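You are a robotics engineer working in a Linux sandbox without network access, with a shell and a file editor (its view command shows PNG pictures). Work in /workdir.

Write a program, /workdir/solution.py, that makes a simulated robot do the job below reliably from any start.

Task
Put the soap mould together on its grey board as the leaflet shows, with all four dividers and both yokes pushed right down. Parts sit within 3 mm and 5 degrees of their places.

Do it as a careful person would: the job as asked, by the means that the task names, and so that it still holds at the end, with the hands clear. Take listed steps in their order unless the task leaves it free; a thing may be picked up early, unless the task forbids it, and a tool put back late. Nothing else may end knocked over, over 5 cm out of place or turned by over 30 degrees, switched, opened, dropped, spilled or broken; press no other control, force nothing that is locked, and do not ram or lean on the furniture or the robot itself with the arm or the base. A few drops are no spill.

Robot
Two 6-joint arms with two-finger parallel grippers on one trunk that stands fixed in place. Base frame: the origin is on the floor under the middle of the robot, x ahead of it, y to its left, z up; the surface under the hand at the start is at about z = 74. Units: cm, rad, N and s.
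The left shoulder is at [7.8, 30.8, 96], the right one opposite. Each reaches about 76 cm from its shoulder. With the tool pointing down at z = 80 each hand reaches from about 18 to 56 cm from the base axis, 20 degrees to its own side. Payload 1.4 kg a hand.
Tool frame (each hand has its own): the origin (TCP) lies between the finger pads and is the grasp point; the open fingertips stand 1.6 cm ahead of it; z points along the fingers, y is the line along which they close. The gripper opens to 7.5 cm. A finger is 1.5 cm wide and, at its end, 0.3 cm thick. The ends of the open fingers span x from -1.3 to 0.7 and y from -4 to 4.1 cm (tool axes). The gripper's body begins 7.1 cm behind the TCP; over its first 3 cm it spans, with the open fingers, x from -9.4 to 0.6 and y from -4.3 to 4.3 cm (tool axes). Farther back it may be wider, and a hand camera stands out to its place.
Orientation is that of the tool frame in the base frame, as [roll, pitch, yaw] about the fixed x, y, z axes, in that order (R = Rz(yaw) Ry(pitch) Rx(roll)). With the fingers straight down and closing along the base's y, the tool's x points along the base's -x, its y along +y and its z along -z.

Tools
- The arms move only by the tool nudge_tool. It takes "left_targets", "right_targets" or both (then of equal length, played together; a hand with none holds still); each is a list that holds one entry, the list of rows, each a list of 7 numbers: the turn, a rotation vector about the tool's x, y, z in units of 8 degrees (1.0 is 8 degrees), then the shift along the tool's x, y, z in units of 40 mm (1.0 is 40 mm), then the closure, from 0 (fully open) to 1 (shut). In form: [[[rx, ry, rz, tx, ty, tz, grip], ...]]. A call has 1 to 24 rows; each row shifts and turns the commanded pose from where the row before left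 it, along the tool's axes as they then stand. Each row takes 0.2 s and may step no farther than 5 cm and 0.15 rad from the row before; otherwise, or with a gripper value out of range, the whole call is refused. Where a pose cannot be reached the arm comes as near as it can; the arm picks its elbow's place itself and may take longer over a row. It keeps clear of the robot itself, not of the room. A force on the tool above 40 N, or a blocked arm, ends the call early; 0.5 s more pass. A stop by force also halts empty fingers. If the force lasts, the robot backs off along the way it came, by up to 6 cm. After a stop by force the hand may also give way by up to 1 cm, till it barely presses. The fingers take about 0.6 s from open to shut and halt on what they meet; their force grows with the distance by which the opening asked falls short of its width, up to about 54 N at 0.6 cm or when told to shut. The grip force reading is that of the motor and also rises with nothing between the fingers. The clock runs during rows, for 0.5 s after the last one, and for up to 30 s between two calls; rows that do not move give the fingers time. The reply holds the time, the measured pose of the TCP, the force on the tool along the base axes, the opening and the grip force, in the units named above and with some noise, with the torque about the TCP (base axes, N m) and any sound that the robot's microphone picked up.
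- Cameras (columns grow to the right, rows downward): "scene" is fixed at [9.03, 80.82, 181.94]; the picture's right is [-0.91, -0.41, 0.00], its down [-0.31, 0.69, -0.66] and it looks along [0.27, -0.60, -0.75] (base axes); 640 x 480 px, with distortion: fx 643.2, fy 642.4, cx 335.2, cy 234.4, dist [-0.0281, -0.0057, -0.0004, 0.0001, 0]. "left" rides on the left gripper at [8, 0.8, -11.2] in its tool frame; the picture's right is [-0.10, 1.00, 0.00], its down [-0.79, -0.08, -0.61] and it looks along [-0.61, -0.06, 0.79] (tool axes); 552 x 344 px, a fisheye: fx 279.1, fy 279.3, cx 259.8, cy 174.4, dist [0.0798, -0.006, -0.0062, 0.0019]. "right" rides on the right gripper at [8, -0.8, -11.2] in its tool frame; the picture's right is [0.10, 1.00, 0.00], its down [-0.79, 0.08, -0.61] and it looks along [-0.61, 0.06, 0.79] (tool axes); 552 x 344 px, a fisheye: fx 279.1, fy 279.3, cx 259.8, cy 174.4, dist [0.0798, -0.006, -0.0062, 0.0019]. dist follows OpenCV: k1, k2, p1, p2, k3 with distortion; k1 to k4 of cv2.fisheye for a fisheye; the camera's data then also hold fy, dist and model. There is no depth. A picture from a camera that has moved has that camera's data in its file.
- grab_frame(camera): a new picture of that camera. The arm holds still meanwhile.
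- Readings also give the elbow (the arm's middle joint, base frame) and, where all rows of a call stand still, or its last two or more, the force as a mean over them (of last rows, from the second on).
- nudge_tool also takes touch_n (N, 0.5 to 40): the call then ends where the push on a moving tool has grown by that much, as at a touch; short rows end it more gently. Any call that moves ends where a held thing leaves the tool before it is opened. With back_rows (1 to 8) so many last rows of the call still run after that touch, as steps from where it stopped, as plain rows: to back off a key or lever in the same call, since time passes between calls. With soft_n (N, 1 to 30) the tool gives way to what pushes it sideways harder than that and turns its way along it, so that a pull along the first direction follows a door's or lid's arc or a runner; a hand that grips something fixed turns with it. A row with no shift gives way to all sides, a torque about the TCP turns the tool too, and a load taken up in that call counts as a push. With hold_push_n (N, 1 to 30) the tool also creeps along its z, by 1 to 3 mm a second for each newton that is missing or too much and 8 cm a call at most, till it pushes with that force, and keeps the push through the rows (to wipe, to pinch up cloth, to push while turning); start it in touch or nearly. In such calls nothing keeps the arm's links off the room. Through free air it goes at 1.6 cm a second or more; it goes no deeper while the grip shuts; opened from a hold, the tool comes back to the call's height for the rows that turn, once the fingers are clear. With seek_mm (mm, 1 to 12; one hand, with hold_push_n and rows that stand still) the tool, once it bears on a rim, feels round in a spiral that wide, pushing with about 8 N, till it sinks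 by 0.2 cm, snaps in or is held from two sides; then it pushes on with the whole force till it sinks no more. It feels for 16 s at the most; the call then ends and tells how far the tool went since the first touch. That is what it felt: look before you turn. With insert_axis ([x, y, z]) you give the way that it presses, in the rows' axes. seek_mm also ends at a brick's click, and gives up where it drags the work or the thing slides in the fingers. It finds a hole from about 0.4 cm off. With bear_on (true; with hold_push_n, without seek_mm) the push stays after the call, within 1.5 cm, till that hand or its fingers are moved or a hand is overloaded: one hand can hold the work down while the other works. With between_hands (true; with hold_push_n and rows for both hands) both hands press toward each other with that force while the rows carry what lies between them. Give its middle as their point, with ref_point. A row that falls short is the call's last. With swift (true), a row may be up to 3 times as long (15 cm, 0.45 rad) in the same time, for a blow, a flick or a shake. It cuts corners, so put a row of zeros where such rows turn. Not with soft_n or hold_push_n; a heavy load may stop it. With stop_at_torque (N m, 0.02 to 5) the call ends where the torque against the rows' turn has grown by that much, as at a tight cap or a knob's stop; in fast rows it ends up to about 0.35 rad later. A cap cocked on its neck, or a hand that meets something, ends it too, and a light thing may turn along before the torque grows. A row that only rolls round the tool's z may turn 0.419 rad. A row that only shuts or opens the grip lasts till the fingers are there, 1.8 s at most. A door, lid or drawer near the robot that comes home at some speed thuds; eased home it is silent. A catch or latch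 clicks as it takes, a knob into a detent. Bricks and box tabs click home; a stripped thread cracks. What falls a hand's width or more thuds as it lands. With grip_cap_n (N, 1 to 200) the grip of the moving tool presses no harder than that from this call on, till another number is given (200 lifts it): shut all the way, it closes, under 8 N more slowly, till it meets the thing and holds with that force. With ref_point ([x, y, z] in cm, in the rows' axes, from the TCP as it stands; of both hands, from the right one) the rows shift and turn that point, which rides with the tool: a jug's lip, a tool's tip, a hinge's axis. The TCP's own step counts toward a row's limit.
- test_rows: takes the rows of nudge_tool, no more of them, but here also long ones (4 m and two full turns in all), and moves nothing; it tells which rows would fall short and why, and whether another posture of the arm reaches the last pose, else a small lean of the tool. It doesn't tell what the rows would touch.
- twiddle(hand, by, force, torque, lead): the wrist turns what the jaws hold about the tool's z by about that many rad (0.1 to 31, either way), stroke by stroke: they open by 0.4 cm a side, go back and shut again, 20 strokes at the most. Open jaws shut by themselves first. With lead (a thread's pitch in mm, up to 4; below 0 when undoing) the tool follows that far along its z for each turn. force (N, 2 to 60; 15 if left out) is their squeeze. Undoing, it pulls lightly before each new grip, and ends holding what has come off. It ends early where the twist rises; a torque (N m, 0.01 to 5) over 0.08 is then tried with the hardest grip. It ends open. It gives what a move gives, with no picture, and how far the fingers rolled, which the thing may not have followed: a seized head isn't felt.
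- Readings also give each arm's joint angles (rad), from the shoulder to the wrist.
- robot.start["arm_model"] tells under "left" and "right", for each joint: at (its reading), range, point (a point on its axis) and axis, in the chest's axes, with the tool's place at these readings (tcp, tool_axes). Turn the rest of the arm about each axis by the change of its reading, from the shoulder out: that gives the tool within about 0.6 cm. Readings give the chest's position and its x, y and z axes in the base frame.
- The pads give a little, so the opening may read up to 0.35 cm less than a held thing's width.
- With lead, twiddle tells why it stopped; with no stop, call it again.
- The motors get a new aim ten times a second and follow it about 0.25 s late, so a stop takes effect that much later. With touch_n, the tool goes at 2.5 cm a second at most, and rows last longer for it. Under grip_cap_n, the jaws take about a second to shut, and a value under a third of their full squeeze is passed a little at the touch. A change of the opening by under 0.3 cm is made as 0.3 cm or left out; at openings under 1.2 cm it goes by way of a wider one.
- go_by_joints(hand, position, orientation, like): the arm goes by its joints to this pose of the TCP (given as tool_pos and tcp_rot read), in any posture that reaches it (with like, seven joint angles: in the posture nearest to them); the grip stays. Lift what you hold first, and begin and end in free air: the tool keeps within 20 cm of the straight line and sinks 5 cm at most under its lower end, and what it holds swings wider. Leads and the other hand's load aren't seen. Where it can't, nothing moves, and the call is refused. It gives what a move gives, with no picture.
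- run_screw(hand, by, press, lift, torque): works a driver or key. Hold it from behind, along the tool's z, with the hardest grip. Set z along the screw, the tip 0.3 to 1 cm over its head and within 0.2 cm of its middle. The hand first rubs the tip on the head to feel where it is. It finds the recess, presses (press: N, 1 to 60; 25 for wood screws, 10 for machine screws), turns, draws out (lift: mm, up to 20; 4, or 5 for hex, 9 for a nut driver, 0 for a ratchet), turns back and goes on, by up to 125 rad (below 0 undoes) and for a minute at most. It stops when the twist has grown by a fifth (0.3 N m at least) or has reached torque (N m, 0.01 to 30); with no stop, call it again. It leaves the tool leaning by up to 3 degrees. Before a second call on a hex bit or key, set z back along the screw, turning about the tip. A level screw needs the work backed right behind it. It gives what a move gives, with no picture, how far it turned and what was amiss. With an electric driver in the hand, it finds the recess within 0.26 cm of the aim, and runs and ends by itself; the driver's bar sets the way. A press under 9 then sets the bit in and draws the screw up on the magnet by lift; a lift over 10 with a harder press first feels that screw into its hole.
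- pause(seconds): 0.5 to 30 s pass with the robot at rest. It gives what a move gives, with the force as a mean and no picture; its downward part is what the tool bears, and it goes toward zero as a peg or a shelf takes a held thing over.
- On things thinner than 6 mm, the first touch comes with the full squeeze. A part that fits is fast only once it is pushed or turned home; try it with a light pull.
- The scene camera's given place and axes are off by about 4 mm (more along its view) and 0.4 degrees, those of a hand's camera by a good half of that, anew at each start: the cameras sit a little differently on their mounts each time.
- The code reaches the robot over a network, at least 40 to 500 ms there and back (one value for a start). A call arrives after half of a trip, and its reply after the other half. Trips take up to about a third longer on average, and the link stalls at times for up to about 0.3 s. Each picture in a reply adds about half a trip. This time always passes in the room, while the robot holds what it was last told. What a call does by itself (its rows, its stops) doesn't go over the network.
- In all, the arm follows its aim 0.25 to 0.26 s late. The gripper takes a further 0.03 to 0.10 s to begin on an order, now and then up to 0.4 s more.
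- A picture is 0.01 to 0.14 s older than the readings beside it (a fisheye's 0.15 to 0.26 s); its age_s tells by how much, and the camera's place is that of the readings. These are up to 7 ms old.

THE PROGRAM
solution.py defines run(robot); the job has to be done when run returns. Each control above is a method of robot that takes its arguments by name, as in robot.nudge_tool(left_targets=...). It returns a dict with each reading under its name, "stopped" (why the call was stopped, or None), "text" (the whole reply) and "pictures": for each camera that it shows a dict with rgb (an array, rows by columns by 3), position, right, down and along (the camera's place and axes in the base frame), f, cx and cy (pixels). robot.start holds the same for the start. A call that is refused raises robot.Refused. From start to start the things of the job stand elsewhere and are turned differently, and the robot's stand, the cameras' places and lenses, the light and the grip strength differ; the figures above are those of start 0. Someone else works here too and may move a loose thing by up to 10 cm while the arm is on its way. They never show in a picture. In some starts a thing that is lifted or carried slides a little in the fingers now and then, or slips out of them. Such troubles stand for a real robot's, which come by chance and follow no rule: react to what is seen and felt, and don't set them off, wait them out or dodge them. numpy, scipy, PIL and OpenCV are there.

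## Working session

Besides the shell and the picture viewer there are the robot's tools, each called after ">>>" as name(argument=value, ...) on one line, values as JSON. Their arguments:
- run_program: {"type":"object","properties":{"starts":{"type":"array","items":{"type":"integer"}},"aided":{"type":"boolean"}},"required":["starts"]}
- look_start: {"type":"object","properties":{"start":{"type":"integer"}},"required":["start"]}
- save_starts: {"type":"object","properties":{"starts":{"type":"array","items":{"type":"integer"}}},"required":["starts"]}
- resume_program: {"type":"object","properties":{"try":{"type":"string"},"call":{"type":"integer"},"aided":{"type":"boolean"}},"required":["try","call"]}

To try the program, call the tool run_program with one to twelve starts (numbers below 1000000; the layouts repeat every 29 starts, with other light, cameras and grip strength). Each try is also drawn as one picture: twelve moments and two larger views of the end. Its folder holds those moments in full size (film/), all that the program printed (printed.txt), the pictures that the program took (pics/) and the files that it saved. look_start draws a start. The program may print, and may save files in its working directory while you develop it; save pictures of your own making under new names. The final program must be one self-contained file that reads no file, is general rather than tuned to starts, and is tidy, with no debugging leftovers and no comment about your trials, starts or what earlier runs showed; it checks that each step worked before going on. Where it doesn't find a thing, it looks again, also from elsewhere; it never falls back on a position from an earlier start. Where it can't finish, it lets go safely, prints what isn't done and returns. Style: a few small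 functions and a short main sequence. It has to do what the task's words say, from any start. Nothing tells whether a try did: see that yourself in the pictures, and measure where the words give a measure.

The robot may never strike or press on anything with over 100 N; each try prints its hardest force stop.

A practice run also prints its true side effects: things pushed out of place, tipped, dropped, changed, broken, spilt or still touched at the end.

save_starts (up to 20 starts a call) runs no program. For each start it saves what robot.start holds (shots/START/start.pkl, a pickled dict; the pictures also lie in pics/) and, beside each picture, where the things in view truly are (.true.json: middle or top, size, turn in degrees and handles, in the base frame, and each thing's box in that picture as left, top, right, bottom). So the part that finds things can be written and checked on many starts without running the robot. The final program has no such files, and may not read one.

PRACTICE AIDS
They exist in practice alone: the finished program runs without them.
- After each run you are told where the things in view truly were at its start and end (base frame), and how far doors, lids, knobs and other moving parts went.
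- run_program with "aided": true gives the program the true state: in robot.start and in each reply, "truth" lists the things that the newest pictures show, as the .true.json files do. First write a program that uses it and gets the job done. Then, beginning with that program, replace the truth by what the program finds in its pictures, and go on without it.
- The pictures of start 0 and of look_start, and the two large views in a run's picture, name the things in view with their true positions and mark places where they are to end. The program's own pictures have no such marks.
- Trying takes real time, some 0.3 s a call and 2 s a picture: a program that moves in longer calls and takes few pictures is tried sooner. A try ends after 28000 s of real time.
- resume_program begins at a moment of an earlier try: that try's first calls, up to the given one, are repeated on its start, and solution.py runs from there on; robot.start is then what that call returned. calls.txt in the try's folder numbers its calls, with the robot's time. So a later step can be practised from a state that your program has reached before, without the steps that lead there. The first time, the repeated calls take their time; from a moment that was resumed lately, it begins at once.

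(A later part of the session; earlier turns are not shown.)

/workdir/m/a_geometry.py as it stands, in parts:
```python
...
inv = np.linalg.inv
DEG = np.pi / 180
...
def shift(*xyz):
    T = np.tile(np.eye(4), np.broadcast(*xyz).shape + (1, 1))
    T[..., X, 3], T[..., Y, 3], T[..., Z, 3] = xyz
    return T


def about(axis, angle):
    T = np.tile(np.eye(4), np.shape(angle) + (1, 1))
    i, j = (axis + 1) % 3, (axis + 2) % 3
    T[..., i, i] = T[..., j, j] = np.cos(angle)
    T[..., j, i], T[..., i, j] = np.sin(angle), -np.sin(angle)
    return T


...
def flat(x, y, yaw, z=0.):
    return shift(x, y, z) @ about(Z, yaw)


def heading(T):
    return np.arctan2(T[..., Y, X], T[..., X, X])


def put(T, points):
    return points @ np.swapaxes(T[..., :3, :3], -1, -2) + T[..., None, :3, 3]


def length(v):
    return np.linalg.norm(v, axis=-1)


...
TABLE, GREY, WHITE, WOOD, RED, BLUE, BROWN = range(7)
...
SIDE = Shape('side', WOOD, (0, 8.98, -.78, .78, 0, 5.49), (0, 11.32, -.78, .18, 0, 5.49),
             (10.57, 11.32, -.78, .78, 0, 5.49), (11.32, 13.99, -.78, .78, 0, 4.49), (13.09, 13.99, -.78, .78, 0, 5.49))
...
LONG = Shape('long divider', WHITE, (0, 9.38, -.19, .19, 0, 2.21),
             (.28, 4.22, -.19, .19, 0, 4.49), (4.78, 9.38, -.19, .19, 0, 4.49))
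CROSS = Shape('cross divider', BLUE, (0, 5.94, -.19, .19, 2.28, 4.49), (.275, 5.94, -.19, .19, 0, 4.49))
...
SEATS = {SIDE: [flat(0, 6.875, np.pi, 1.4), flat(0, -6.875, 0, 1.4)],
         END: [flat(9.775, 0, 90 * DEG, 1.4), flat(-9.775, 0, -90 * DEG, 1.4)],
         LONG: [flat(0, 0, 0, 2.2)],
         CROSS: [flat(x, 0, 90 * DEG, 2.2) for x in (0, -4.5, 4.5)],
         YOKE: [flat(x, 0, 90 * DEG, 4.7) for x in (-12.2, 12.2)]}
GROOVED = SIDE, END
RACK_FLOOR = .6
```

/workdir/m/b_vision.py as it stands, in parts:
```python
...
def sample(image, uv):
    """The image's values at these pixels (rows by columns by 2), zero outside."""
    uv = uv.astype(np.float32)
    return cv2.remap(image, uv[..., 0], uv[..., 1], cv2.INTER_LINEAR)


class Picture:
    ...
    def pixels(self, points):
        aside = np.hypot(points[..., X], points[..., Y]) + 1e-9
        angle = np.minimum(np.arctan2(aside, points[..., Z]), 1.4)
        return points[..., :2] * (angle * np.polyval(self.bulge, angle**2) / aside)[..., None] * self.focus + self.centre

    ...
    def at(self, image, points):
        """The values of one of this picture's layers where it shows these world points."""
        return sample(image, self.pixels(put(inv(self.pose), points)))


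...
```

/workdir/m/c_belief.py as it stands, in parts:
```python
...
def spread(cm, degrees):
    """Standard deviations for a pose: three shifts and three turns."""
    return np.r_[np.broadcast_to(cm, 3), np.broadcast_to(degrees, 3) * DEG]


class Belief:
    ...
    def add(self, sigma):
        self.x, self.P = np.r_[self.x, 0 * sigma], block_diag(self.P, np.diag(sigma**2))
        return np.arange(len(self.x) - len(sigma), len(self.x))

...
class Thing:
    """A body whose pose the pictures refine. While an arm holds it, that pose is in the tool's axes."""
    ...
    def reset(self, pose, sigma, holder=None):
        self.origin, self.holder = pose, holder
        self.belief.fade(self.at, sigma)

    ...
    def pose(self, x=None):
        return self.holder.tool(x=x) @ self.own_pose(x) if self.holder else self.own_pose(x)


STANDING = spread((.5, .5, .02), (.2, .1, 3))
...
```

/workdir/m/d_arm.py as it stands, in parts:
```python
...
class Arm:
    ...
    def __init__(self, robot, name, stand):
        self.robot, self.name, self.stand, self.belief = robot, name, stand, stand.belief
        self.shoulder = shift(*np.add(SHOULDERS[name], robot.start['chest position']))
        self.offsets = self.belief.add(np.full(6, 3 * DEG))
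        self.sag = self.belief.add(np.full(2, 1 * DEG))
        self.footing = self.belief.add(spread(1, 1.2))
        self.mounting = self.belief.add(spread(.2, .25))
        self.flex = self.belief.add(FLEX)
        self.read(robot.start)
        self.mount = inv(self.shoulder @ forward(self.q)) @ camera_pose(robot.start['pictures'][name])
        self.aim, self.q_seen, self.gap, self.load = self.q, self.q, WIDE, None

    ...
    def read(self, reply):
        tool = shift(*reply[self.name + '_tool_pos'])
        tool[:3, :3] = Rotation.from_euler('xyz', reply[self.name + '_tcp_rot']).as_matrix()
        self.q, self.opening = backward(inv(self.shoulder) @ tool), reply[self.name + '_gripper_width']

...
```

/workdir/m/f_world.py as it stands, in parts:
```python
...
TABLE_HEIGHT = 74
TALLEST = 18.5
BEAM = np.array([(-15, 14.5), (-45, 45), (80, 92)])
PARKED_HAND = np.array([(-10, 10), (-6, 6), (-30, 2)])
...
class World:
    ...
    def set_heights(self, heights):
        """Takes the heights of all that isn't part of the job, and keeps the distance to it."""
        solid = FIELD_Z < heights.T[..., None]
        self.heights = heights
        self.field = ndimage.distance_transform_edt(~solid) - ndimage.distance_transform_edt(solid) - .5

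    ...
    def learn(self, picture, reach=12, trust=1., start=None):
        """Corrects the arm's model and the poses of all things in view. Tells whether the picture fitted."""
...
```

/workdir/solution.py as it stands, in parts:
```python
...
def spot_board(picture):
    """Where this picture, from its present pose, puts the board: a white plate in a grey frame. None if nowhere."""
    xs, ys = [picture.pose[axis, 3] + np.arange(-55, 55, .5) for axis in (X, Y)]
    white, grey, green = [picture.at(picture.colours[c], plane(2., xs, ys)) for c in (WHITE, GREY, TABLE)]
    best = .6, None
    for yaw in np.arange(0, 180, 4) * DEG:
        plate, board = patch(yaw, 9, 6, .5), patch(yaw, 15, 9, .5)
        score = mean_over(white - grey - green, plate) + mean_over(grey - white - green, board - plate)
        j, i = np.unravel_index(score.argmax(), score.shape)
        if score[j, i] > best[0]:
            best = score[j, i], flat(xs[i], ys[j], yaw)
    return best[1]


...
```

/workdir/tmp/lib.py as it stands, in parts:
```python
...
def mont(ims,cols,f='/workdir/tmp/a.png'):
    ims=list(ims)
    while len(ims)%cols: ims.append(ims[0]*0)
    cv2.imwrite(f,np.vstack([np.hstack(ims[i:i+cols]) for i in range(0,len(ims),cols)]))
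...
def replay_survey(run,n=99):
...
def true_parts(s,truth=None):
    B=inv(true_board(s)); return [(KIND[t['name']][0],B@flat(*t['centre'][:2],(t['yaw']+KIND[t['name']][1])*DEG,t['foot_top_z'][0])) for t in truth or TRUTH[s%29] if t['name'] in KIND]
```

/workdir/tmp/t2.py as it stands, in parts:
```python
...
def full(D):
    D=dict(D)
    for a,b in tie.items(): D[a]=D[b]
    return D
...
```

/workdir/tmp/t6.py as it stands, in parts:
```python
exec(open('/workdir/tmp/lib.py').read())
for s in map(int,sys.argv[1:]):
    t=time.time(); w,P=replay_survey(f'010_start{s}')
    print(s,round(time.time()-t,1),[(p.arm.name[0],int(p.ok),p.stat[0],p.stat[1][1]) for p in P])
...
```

View /workdir/tmp/a.png

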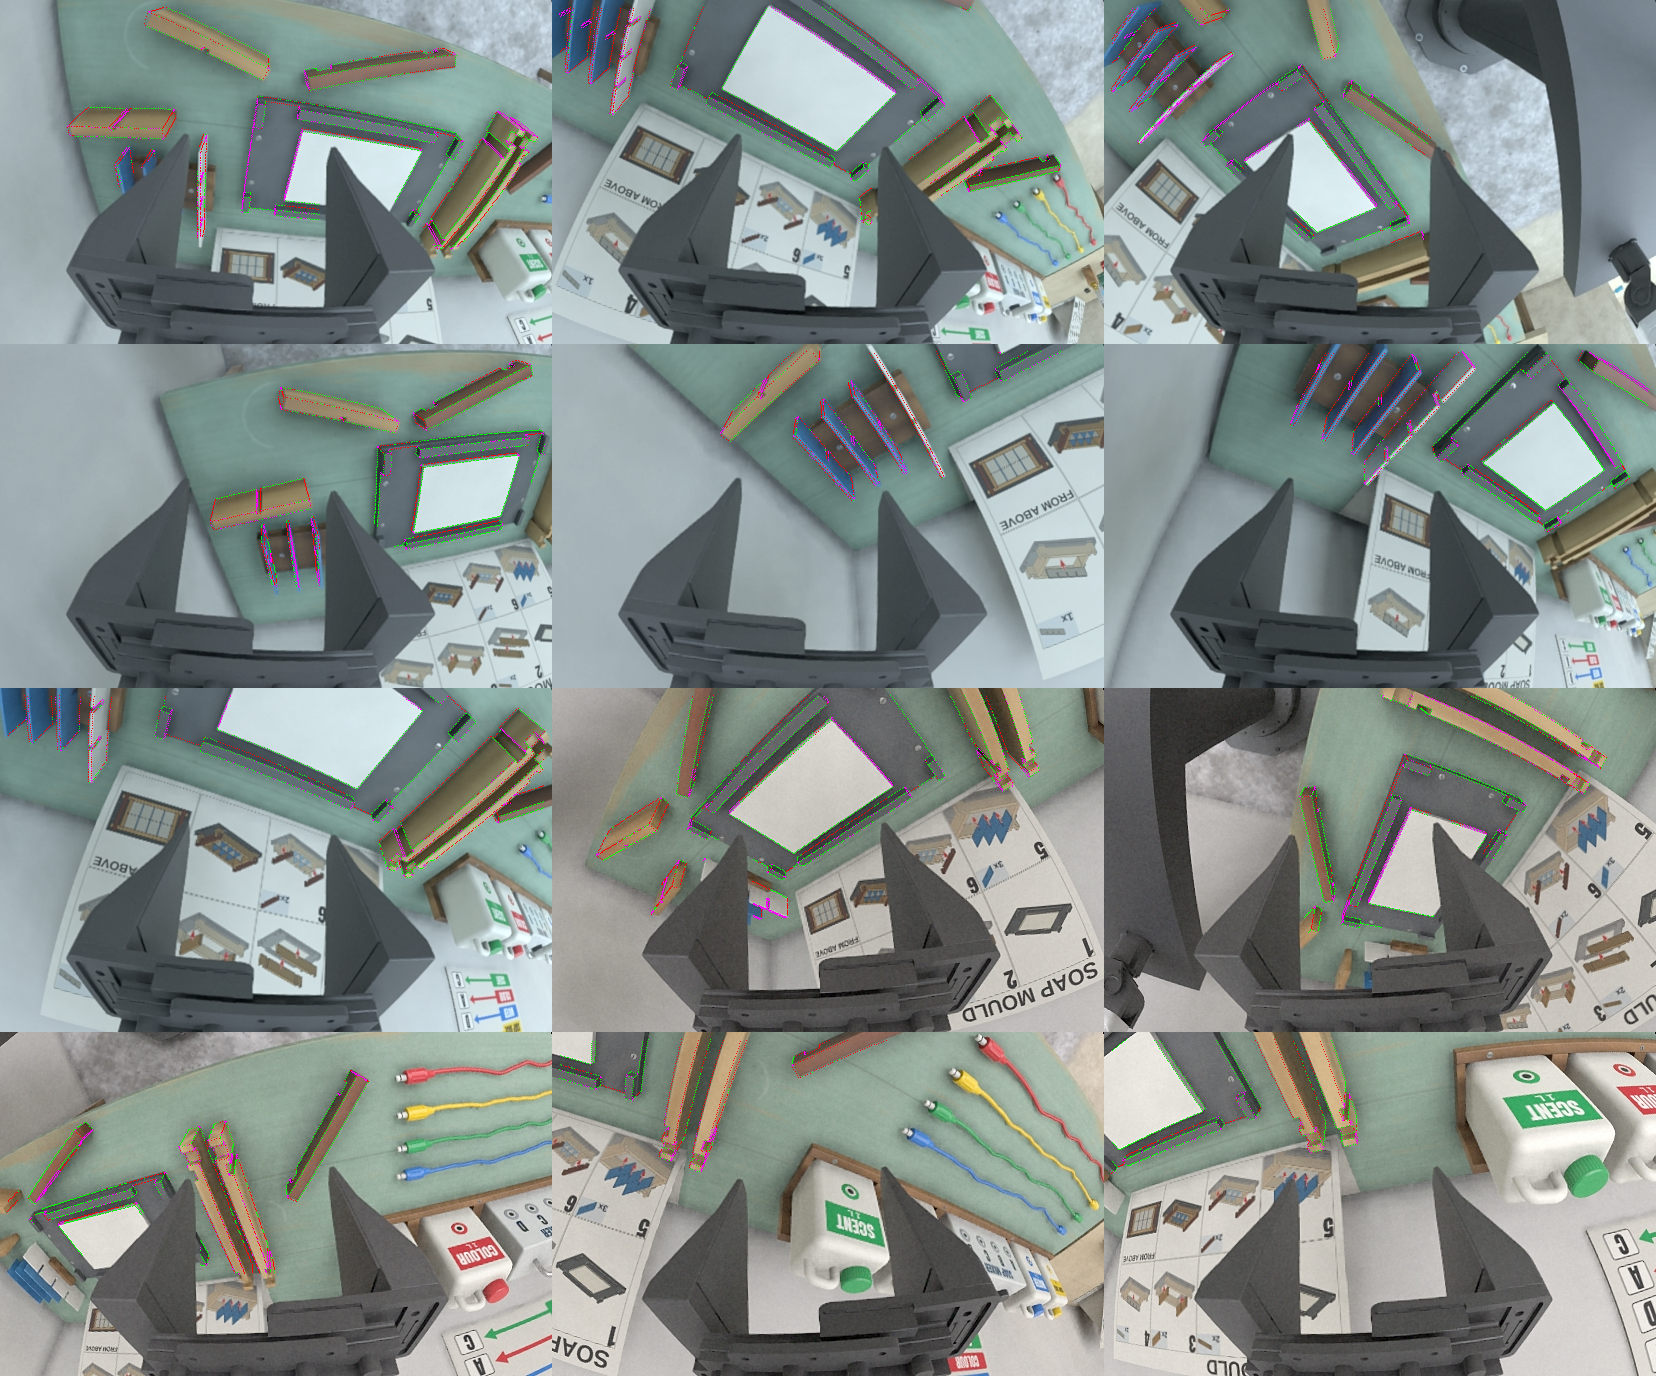

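```bash
cd /workdir; python3 - <<'E'
s=open('m/d_arm.py').read()
s=s.replace("self.sag = self.belief.add(np.full(2, 1 * DEG))","self.sag = self.belief.add(np.array([.9, .3]) * DEG)")
open('m/d_arm.py','w').write(s)
E
cat > m/e_search.py <<'E'
# ---------------------------------------------------------------- finding things

CELL = .25
CORNER = np.array([-66, -40])
GRID = np.stack(np.meshgrid(np.arange(-66, 66.1, CELL), np.arange(-40, 40.1, CELL), [0]), -1)[:, :, 0]


def rectangle(half_length, half_width, columns, rows):
    return np.array(list(product(np.linspace(-half_length, half_length, columns),
                                 np.linspace(-half_width, half_width, rows), [0])))


def mean_at(layer, cells, yaw, points):
    """The mean of a top-view layer over a pattern of points, turned by yaw and set on each of these cells."""
    return sample(layer, cells[:, None] + put(about(Z, yaw), points)[:, :2] / CELL).mean(1)


def best_poses(likely, rate, step, count):
    """The best-rated flat poses on the likely cells of the grid, a few cm apart."""
    cells, yaws, found = np.argwhere(likely)[:30000, ::-1], np.arange(0, 180, step) * DEG, []
    scores = np.array([rate(cells, yaw) for yaw in yaws]) if len(cells) else np.zeros((0, 0))
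    spots = cells * CELL + CORNER
    while scores.size and len(found) < count and scores.max() > 0:
        i, j = np.unravel_index(scores.argmax(), scores.shape)
        found.append((scores[i, j], flat(*spots[j], yaws[i])))
        along, across = abs(put(inv(found[-1][1]), np.c_[spots, 0 * spots[:, 0]])[:, :2].T)
        scores[:, (along < 7) & (across < 1.5)] = 0
    return found


def spot_board(picture):
    """Where this picture, from its present pose, puts the board: a white plate in a grey frame. None if nowhere."""
    ahead = flat(*picture.pose[:2, 3], np.arctan2(*picture.pose[1::-1, Z]) - 90 * DEG, 2) @ shift(0, 25, 0)
    white, grey, green = [picture.at(picture.colours[c], put(ahead, GRID)) for c in (WHITE, GREY, TABLE)]
    plate, rim = rectangle(8.5, 5.5, 9, 7), rectangle(14, 8, 15, 9)
    rim = rim[(abs(rim[:, X]) > 9.5) | (abs(rim[:, Y]) > 6.5)]

    def rate(cells, yaw):
        return mean_at(white - grey - green, cells, yaw, plate) + mean_at(grey - white - green, cells, yaw, rim) - .6

    found = best_poses((cv2.blur(white, (25, 25)) > .3) & (GRID[..., :2] % 1 == 0).all(-1), rate, 4, 1)
    return ahead @ found[0][1] @ shift(0, 0, -2) if found else None


def top_view(pictures, z, layer):
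    """The mean of a layer over the pictures that show each grid point at this height."""
    total, count = 0, .3
    for picture in pictures:
        uv = picture.pixels(put(inv(picture.pose), GRID + (0, 0, z)))
        near = np.clip(3 - length(GRID + (0, 0, z) - picture.pose[:3, 3]) / 20, 0, 1)
        weight = (cv2.erode(sample(picture.clear, uv), None) * near).astype(np.float32)[..., None]
        total, count = total + weight * np.atleast_3d(layer(picture, uv)), count + weight
    return total / count


def edge_tensor(picture, uv):
    view = sample(picture.rgb, uv)
    gx, gy = cv2.Scharr(view, -1, 1, 0) / 16, cv2.Scharr(view, -1, 0, 1) / 16
    xx, yy, xy = (gx * gx).sum(-1), (gy * gy).sum(-1), (gx * gy).sum(-1)
    return np.stack([xx, yy, xy], -1) / (xx + yy + 40**2)[..., None]


def spot_parts(pictures, shape, floor):
    """Rated poses at which the pictures agree on an upright part's colour and on the edges of its top."""
    def colour(picture, uv):
        return sample(picture.colours[shape.colour] - picture.colours[TABLE], uv)

    top = floor + shape.height
    body = sum(top_view(pictures, top - down, colour) for down in (.2, .4 * shape.height))[..., 0] / 2
    edges = top_view(pictures, top, edge_tensor)
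    length_, width = shape.half_length, shape.half_width
    inside, flanks = rectangle(length_ - .3, width / 2, 15, 2), rectangle(length_, width + 1.2, 9, 2)
    tips = rectangle(length_ + 1, width / 2, 2, 2)

    def rate(cells, yaw):
        c, s = np.cos(yaw), np.sin(yaw)
        rims = mean_at(edges, cells, yaw, rectangle(length_ - .5, width, 15, 2)) @ (s * s, c * c, -2 * s * c)
        ends = mean_at(edges, cells, yaw, rectangle(length_, width / 2, 2, 2)) @ (c * c, s * s, 2 * s * c)
        fill = [mean_at(body, cells, yaw, points) for points in (inside, flanks, tips)]
        return fill[0] - .3 * fill[1] - .15 * fill[2] + rims + .4 * ends - .3

    thin = body - cv2.blur(body, (33, 33))
    return [(score, shift(0, 0, floor) @ pose) for score, pose in best_poses((body > .1) & (thin > .1), rate, 2, 6)]


E
python3 - <<'E'
s=open('/workdir/m/b_vision.py').read()
s=s.replace("""        aside = np.hypot(points[..., X], points[..., Y]) + 1e-9
""","""        aside = np.sqrt(points[..., X]**2 + points[..., Y]**2) + 1e-9
""")
open('/workdir/m/b_vision.py','w').write(s)
E
cat > tmp/t7.py <<'E'
exec(open('/workdir/tmp/lib.py').read())
for s in map(int,sys.argv[1:]):
    w,P=replay_survey(f'010_start{s}')
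    for p in P: p.ok=w.learn(p,6)
    tp=true_parts(s); t=time.time()
    for k in SEATS:
        o=[]
        for sc,T in spot_parts(P,k,RACK_FLOOR*(k in(LONG,CROSS))):
            e=[(length(T[:2,3]-U[:2,3]),abs((heading(T)-heading(U)+np.pi/2)%np.pi-np.pi/2)/DEG) for kk,U in tp if kk is k]; e=min(e)
            o.append('%.2f[%.1f,%.0f]'%(sc,*e) if e[0]<1.5 and e[1]<6 else '%.2f(%.0f,%.0f)'%(sc,*T[:2,3]))
        print(s,k.name[:5],' '.join(o))
    print(round(time.time()-t,1))
E
python3 tmp/t7.py 0 6 13 & python3 tmp/t7.py 15 23 26 > /tmp/o2; wait; cat /tmp/o2
```

```text
0 side 1.36[0.1,0] 1.33[0.2,0] 0.87(-30,20) 0.81(-28,6) 0.69(-20,4) 0.63(-19,-12)
0 end 1.40(-29,8) 1.31(-30,16) 1.26[0.3,0] 1.14(-20,3) 1.12[0.2,0] 1.05(-19,-7)
0 long  1.54[0.1,0] 0.81(12,16) 0.76(-53,13) 0.74(21,-0) 0.71(-43,14) 0.70(-1,4)
0 cross 1.48[0.3,0] 1.46[0.0,0] 1.45[0.0,0] 0.47(31,7) 0.45(27,1) 0.45(-53,-2)
0 yoke 1.31[0.3,1] 1.20[0.2,1] 0.63(-56,-15) 0.52(6,-12) 0.48(-47,7) 0.40(-45,0)
10.8
6 side 1.21[0.1,1] 1.08[0.3,0] 0.68(-22,7) 0.62[1.5,1] 0.60(-22,-8) 0.46(-26,-7)
6 end 1.05(-22,4) 0.99[0.2,1] 0.99(-22,-6) 0.97(-26,8) 0.87(-26,-7) 0.84(-26,0)
6 long  1.55[0.1,0] 0.82(10,16) 0.76(6,16) 0.75(-0,16) 0.73(-12,23) 0.69(1,-5)
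6 cross 1.63[0.2,0] 1.62[0.2,0] 1.60[0.3,0] 0.42(27,2) 0.40(-19,23) 0.39(30,4)
6 yoke 1.26[0.2,1] 0.86[0.7,1] 0.50(-47,8) 0.42(-16,-18) 0.41(-2,-14) 0.40(-30,6)
11.0
13 side 1.44[0.1,0] 1.36[0.2,1] 0.83(-22,7) 0.75(-26,7) 0.66(-26,-8) 0.64(-22,-8)
13 end 1.32(-26,5) 1.21[0.3,0] 1.17(-22,4) 1.12(-26,-2) 1.11(-22,-5) 0.99[0.2,0]
13 long  1.56[0.1,0] 0.79(9,15) 0.77(-58,13) 0.71(-54,12) 0.69(-43,15) 0.68(-9,-34)
13 cross 1.48[0.4,0] 1.47[0.3,0] 1.44[0.4,0] 0.39(-18,21) 0.38(-53,-2) 0.37(23,6)
13 yoke 1.21[0.2,0] 1.21[0.3,1] 0.49(-56,-15) 0.48(-5,-18) 0.40(-48,7) 0.35(8,-13)
9.5
15 side 1.38[0.3,0] 0.85[0.3,0] 0.68(-28,4) 0.64(-27,-10) 0.47(-3,10) 0.42(-10,12)
15 end 1.26(-28,2) 1.19[0.2,0] 1.10[0.3,1] 1.04(-27,-10) 0.72(4,11) 0.63(-10,12)
15 long  1.40[0.1,0] 0.77(-5,-29) 0.75(9,15) 0.66(5,17) 0.63(-20,22) 0.62(-1,4)
15 cross 1.38[0.3,0] 1.37[0.3,0] 1.35[0.4,0] 0.44(27,1) 0.36(-18,20) 0.34(-52,-1)
15 yoke 1.18[0.1,0] 1.03[0.3,1] 0.38(-57,-15) 0.38(-44,-6) 0.31(22,7) 0.29(-15,-16)
10.1
23 side 1.32[0.1,1] 1.29[0.2,1] 0.87(-20,5) 0.69(-18,-10) 0.66(-24,-9) 0.60(-24,5)
23 end 1.18[0.3,1] 1.17(-20,3) 1.15(-19,-7) 1.14[0.3,0] 1.11(-24,3) 1.08(-24,-4)
23 long  1.57[0.1,0] 0.80(10,15) 0.76(6,16) 0.75(-13,22) 0.72(-1,16) 0.68(-0,4)
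23 cross 1.46[0.3,0] 1.45[0.3,0] 1.42[0.2,0] 0.42(30,4) 0.41(27,2) 0.39(31,8)
23 yoke 1.23[0.2,0] 1.03[0.1,0] 0.45(-30,-0) 0.42(-56,-15) 0.40(14,-13) 0.40(-47,8)
10.9
26 side 1.21[0.2,0] 1.19[0.3,1] 0.78(-20,4) 0.77(-24,4) 0.66(-24,-11) 0.64(-18,-12)
26 end 1.18[0.1,0] 1.14(-24,1) 1.14(-20,3) 1.09(-24,-9) 1.06(-18,-9) 0.92[0.2,0]
26 long  1.51[0.1,0] 0.80(6,14) 0.74(-5,14) 0.74(-26,20) 0.66(-3,16) 0.64(-18,12)
26 cross 1.45[0.3,0] 1.44[0.2,0] 1.39[0.2,0] 0.37(-22,17) 0.37(30,8) 0.35(23,4)
26 yoke 1.00[0.1,0] 0.93[0.2,1] 0.40(5,-17) 0.33(-58,-15) 0.30(-47,8) 0.30(-9,-12)
10.6
```

```bash
cd /workdir; cat > tmp/t8.py <<'E'
exec(open('/workdir/tmp/lib.py').read())
ims=[]
for s,ids in((13,(4,7)),(6,(4,5)),(26,(4,5))):
    w,P=replay_survey(f'010_start{s}')
    for p in P: p.ok=w.learn(p,6)
    for i in ids:
        p=P[i]; g=p.rgb.mean(2); o=cv2.createCLAHE(4,(4,4)).apply(cv2.GaussianBlur(g,(0,0),1).astype(np.uint8)); o=cv2.cvtColor(o,cv2.COLOR_GRAY2BGR)
        for gap,c in((0,(0,0,255)),(3,(0,255,0)),(6,(255,0,0))):
            for u in p.pixels(put(inv(p.pose),np.array([(41.7+gap,27.3+gap,z) for z in range(0,40,3)]))): cv2.circle(o,tuple(u.round().astype(int)),1,c,-1)
        ims.append(o)
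mont(ims,3)
E
python3 tmp/t8.py
```

```text
(no output)
```

View /workdir/tmp/a.png

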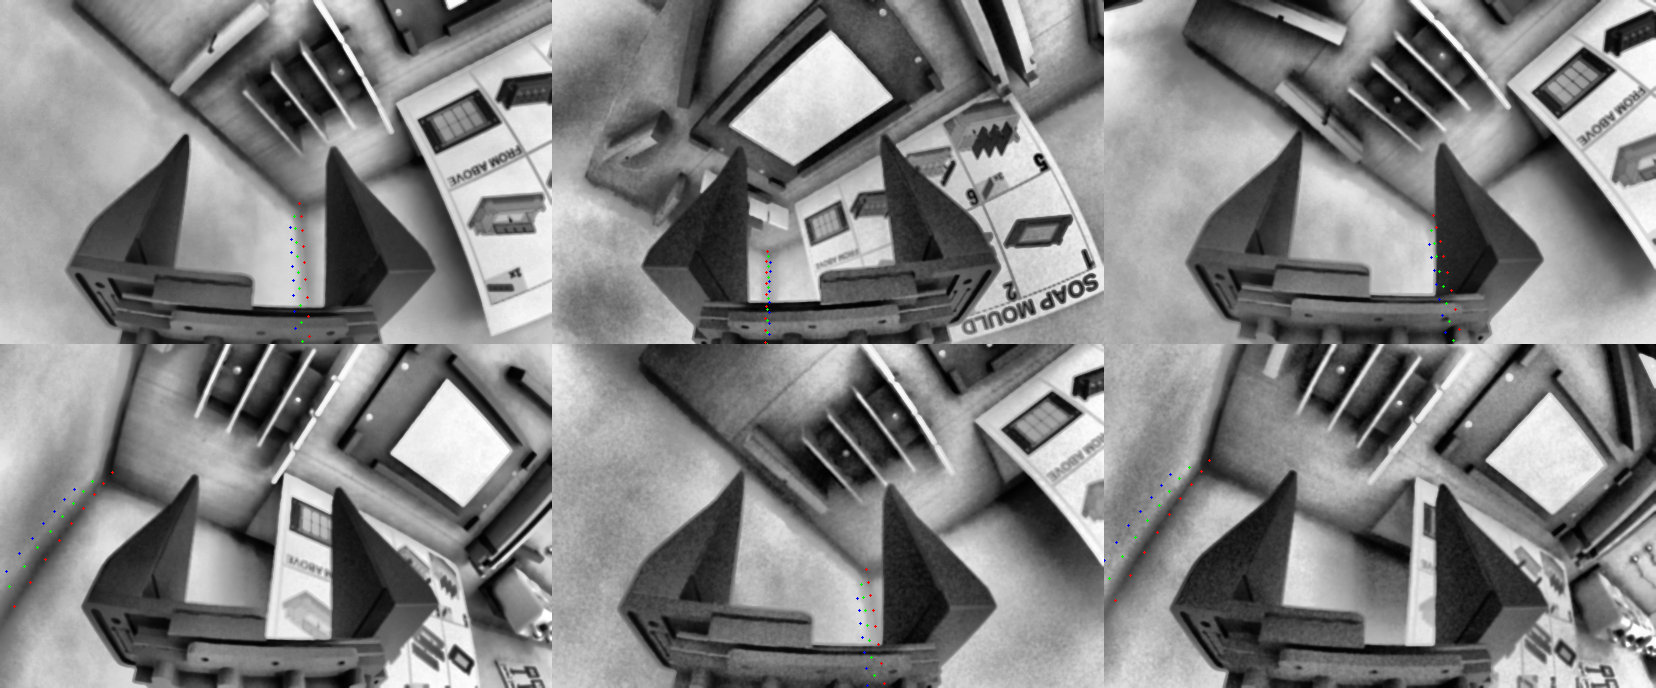

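```bash
cd /workdir; python3 - <<'E'
s=open('m/e_search.py').read()
i=s.index('def spot_parts')
s=s[:i]+'''def spot_parts(pictures, shape, floor, taken):
    """Rated poses at which the pictures agree on an upright part's colour and on the edges of its top."""
    def colour(picture, uv):
        return sample(picture.colours[shape.colour] - picture.colours[TABLE], uv)

    top = floor + shape.height
    body = sum(top_view(pictures, top - down, colour) for down in (.2, .4 * shape.height))[..., 0] / 2
    edges = top_view(pictures, top, edge_tensor)
    half, width = shape.half_length, shape.half_width
    patterns = rectangle(half - .3, width / 2, 15, 2), rectangle(half, width + 1.2, 9, 2), rectangle(half + 1, .1, 2, 2)

    def rate(cells, yaw):
        c, s = np.cos(yaw), np.sin(yaw)
        rims = mean_at(edges, cells, yaw, rectangle(half - .5, width, 15, 2)) @ (s * s, c * c, -2 * s * c)
        ends = mean_at(edges, cells, yaw, rectangle(half, width / 2, 2, 2)) @ (c * c, s * s, 2 * s * c)
        inside, flanks, tips = [mean_at(body, cells, yaw, points) for points in patterns]
        return inside - .3 * flanks - .15 * tips + rims + .4 * ends - .85

    likely = (body > .1) & (body > cv2.blur(body, (33, 33)) + .1) & ~taken
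    return [shift(0, 0, floor) @ pose for pose in best_poses(likely, rate, 2, 3)]


def groove_side(pictures, part):
    """Above zero if the pictures show the part's grooves on its +y face, below zero if on the other."""
    shape, evidence = part.shape, 0
    middle, step, depth = (9.78, 1.15, .6) if shape is SIDE else (0, .8, .4)
    for picture, x, side in product(pictures, {middle, -middle}, (1, -1)):
        eye = (inv(part.pose()) @ picture.pose)[:3, 3]
        spots = [(shape.half_width - depth / 2, 0)] + [(shape.half_width, z) for z in (.7, 1.5) if side * eye[Y] > 5]
        points = put(part.pose(), np.array([[(x + k * step, side * y, shape.height - z) for k in (-1, 0, 1)]
                                            for y, z in spots]))
        shade = np.log(picture.at(picture.rgb, points) + 5)
        contrast = np.minimum(length(shade[:, 1] - shade[:, 0]), length(shade[:, 1] - shade[:, 2]))
        weight = picture.at(picture.clear, points).min(1) * (20 / length(eye - (x, 0, shape.height)))**2
        evidence += side * np.minimum(contrast, .5) @ weight
    return evidence


def spot_leaflet(pictures):
    """The pose of the leaflet's foot, a long edge with table before it (-y) and paper behind; None if not seen."""
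    paper = top_view(pictures, 0, lambda p, uv: sample(p.colours[WHITE] - p.colours[TABLE], uv))[..., 0]
    line = rectangle(20, 0, 21, 1)

    def rate(cells, yaw):
        yaw -= np.pi * (yaw > np.pi / 2)
        return mean_at(paper, cells, yaw, line + (0, .6, 0)) - mean_at(paper, cells, yaw, line - (0, .6, 0)) - .7

    found = best_poses((abs(GRID[..., X]) < 15) & (abs(GRID[..., Y] - 17) < 7) & (GRID[..., X] % 1 == 0), rate, 1, 1)
    return found[0] @ about(Z, np.pi * (found[0][X, X] < 0)) if found else None


def footprints(things, margin, cells):
    covered = np.zeros(cells.shape[:2], bool)
    for thing in things:
        covered |= (abs(put(inv(thing.pose()), cells)[..., :2]) < thing.shape.bounds[:2, 1] + margin).all(-1)
    return covered


def carve(pictures, things):
    """For each square cm, how high something other than these things may stand there."""
    cells = GRID[::4, ::4]
    heights = np.full(cells.shape[:2], TALLEST)
    for picture in pictures:
        table = cv2.erode(picture.colours[TABLE], None)
        for z in 14, 11, 8, 5, 2.5, 0:
            heights[(picture.at(table, cells + (0, 0, z)) > .7) & (heights > z)] = z
    bare = ndimage.binary_opening(heights == 0, np.ones((3, 3)))
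    rows, columns = np.nonzero(bare)
    heights[np.cumsum(bare, 0) == 0] = 0
    heights[footprints(things, 2.5, cells)] = 0
    heights[footprints([t for t in things if t.shape in (LONG, CROSS)], (-2.5, 2.5), cells)] = 2
    leaflet = spot_leaflet(pictures)
    if leaflet is not None:
        along, behind = np.moveaxis(put(inv(leaflet), cells)[..., :2], -1, 0)
        heights = np.where((abs(along) < 22) & (behind > -.5), np.minimum(3.5 * behind + 1, 30), heights)
    heights[rows.max() + 2:] = heights[:, columns.max() + 2:] = heights[:, :columns.min()] = 99
    return heights


'''
s=s.replace("found.append((scores[i, j], flat(*spots[j], yaws[i])))","found.append(flat(*spots[j], yaws[i]))").replace("inv(found[-1][1])","inv(found[-1])").replace("ahead @ found[0][1] @","ahead @ found[0] @")
s=s.replace("CELL = .25\n","CELL = .25\nTALLEST = 18.5  # of what stands on the table, the leaflet aside\n")
s=s.replace("""        uv = picture.pixels(put(inv(picture.pose), GRID + (0, 0, z)))
        near = np.clip(3 - length(GRID + (0, 0, z) - picture.pose[:3, 3]) / 20, 0, 1)
        weight = (cv2.erode(sample(picture.clear, uv), None) * near).astype(np.float32)[..., None]
""","""        spots = put(inv(picture.pose), GRID[::4, ::4] + (0, 0, z))
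        coarse = np.dstack([picture.pixels(spots), np.clip(3 - length(spots) / 20, 0, 1)]).astype(np.float32)
        fine = sample(coarse, GRID[..., :2] - CORNER)
        uv, weight = fine[..., :2], cv2.erode(sample(picture.clear, fine[..., :2]), None)[..., None] * fine[..., 2:]
""")
open('m/e_search.py','w').write(s)
s=open('m/f_world.py').read()
s=s.replace("TALLEST = 18.5\n","")
open('m/f_world.py','w').write(s)
s=open('m/h_survey.py').read()
s+='''def standing(shape):
    return spread((.5, .5, .1), (2, .5, 3)) if shape in (LONG, CROSS) else STANDING


def find_parts(world, pictures):
    """Adds the parts that are still missing, as far as these pictures show them."""
    new = []
    for shape, seats in SEATS.items():
        missing = len(seats) - sum(part.shape is shape for part in world.parts)
        if missing:
            taken = footprints(world.parts, 1, GRID)
            for pose in spot_parts(pictures, shape, RACK_FLOOR * (shape in (LONG, CROSS)), taken)[:missing]:
                new.append(Thing(world.belief, shape, pose, standing(shape)))
                world.parts.append(new[-1])
    for reach, trust in (6, .03), (3, 1):
        due, found = np.ones(len(new)), np.zeros(len(new))
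        for picture in pictures:
            world.learn(picture, reach, trust)
            due, found = due + [p.shown for p in new], found + [p.shown * p.match for p in new]
        for part in new:
            part.gs = groove_side(pictures, part) if part.shape in GROOVED else 0
            if part.shape in GROOVED and groove_side(pictures, part) < 0:
                part.reset(part.pose() @ about(Z, np.pi), STANDING / 2)
    for part, share in zip(new, found / due):
        part.share = share
        if share < .4:
            world.parts.remove(part)


'''
open('m/h_survey.py','w').write(s)
E
cat > tmp/t7.py <<'E'
exec(open('/workdir/tmp/lib.py').read())
ims=[]
for s in map(int,sys.argv[2:]):
    w,P=replay_survey(f'01[0-2]_start{s}')
    for p in P: w.learn(p,6,.03)
    tp=true_parts(s); t=time.time(); find_parts(w,P); o=[]
    for p in w.parts:
        T=p.pose(); m=np.pi*(2 if p.shape in GROOVED else 1)
        e=min((length(T[:2,3]-U[:2,3]),abs((heading(T)-heading(U)+m/2)%m-m/2)/DEG) for kk,U in tp if kk is p.shape)
        o.append('%s %.2f[%.1f,%.0f]'%(p.shape.name[0],p.share,*e)+(' g%.1f'%p.gs if p.gs else ''))
    H=carve(P,w.board+w.parts); w.set_heights(H); L=spot_leaflet(P)
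    print(s,len(w.parts),'|'.join(o),None if L is None else (L[:2,3],round(heading(L)/DEG)),round(time.time()-t,1))
    im=cv2.applyColorMap(np.clip(H*8,0,255).astype(np.uint8),cv2.COLORMAP_JET); im=cv2.resize(im,GRID.shape[1::-1],interpolation=cv2.INTER_NEAREST); im[footprints(w.parts+w.board[1:],0,GRID)]=255
    ims.append(im[::-1].copy())
    for p in P: del p.shot
    for a in w.arms: a.robot=None
    pickle.dump((w.belief.x,w.belief.P,w.stand.origin,H,[(p.shape.name,p.pose()) for p in w.parts]),open(f'/workdir/tmp/world{s}.pkl','wb'))
mont(ims,3,f'/workdir/tmp/{sys.argv[1]}.png')
E
export OMP_NUM_THREADS=1; python3 tmp/t7.py a 0 2 6 11 13 15 & python3 tmp/t7.py b 18 23 24 25 26 28 > /tmp/o2; wait; cat /tmp/o2; python3 -c "
import cv2,numpy as np; cv2.imwrite('tmp/a.png',np.vstack([cv2.imread('tmp/a.png'),cv2.imread('tmp/b.png')]))"
```

```text
0 10 s 0.92[0.1,0] g2.0|s 0.95[0.1,0] g2.9|e 0.94[0.1,0] g1.3|e 0.95[0.1,0] g0.5|l 0.75[0.1,0]|c 0.75[0.1,0]|c 0.82[0.1,0]|c 0.83[0.1,0]|y 0.94[0.1,0]|y 0.84[0.2,0] (array([-2., 16.]), 0) 17.4
2 10 s 0.95[0.0,0] g4.5|s 0.54[0.8,0] g1.9|e 0.95[0.1,0] g0.5|e 1.00[0.1,0] g1.1|l 0.77[0.1,0]|c 0.85[0.1,0]|c 0.81[0.1,0]|c 0.91[0.1,0]|y 0.97[0.1,0]|y 0.92[0.1,0] (array([-2., 16.]), 0) 16.6
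6 10 s 0.96[0.1,0] g3.8|s 0.95[0.1,0] g0.9|e 0.92[0.1,0] g0.8|e 0.72[0.2,0] g0.3|l 0.76[0.1,0]|c 0.82[0.1,0]|c 0.82[0.1,0]|c 0.79[0.1,0]|y 0.95[0.1,0]|y 0.92[0.2,0] (array([-1.  , 16.25]), -1) 15.6
11 10 s 0.93[0.1,0] g3.6|s 0.88[0.2,0] g1.1|e 0.84[0.2,0] g1.7|e 0.96[0.1,0] g0.5|l 0.80[0.1,0]|c 0.81[0.1,0]|c 0.78[0.1,0]|c 0.86[0.1,0]|y 0.97[0.1,0]|y 0.81[0.1,0] (array([-2., 16.]), 0) 19.2
13 10 s 0.93[0.1,0] g2.5|s 0.94[0.1,0] g2.9|e 0.88[0.2,0] g0.5|e 0.87[0.1,0] g1.2|l 0.83[0.1,0]|c 0.80[0.1,0]|c 0.79[0.1,0]|c 0.75[0.1,0]|y 0.94[0.1,0]|y 0.96[0.1,0] (array([-2., 16.]), 0) 20.9
15 10 s 0.94[0.2,0] g3.4|s 0.86[0.0,0] g4.5|e 0.92[0.2,0] g1.8|e 0.80[0.2,0] g0.4|l 0.73[0.1,0]|c 0.84[0.1,0]|c 0.84[0.1,0]|c 0.81[0.1,0]|y 0.91[0.1,0]|y 0.94[0.2,0] (array([-2.  , 16.25]), 0) 19.4
18 10 s 0.93[0.1,0] g2.7|s 0.91[0.1,0] g2.2|e 0.88[0.1,1] g1.0|e 0.95[0.1,0] g0.5|l 0.74[0.1,0]|c 0.83[0.1,0]|c 0.77[0.1,0]|c 0.82[0.1,0]|y 0.94[0.1,0]|y 0.91[0.1,0] (array([-6.  , 16.75]), 0) 17.4
23 10 s 0.86[0.1,0] g2.8|s 0.90[0.2,1] g0.7|e 0.84[0.1,0] g0.9|e 0.96[0.2,0] g0.3|l 0.67[0.2,0]|c 0.81[0.2,0]|c 0.72[0.1,0]|c 0.78[0.1,0]|y 0.90[0.2,0]|y 0.85[0.1,0] (array([-2., 16.]), 0) 15.9
24 10 s 0.93[0.2,0] g3.8|s 0.93[0.1,1] g2.2|e 0.83[0.1,0] g0.4|e 0.86[0.1,0] g1.4|l 0.85[0.1,0]|c 0.84[0.1,0]|c 0.81[0.1,0]|c 0.81[0.1,0]|y 0.95[0.1,1]|y 0.89[0.1,0] (array([-4., 16.]), 0) 17.6
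25 10 s 0.92[0.1,0] g2.8|s 0.87[0.1,0] g2.5|e 0.98[0.1,1] g0.3|e 0.87[0.1,0] g2.2|l 0.75[0.1,0]|c 0.83[0.1,0]|c 0.81[0.1,0]|c 0.80[0.0,0]|y 0.94[0.1,0]|y 0.98[0.0,0] (array([-2., 16.]), 0) 21.6
26 10 s 0.87[0.1,0] g2.6|s 0.89[0.1,0] g1.9|e 0.86[0.1,1] g0.6|e 0.83[0.2,0] g0.3|l 0.76[0.1,0]|c 0.80[0.1,0]|c 0.85[0.1,0]|c 0.85[0.1,0]|y 0.98[0.1,1]|y 0.78[0.1,0] (array([-7. , 13.5]), 2) 18.3
28 10 s 0.85[0.1,1] g2.0|s 0.93[0.1,0] g2.8|e 0.98[0.1,1] g0.7|e 0.77[0.1,0] g0.2|l 0.78[0.1,0]|c 0.84[0.1,0]|c 0.81[0.1,0]|c 0.79[0.1,0]|y 0.98[0.2,0]|y 0.92[0.1,0] (array([-2. , 12.5]), 3) 19.0
```

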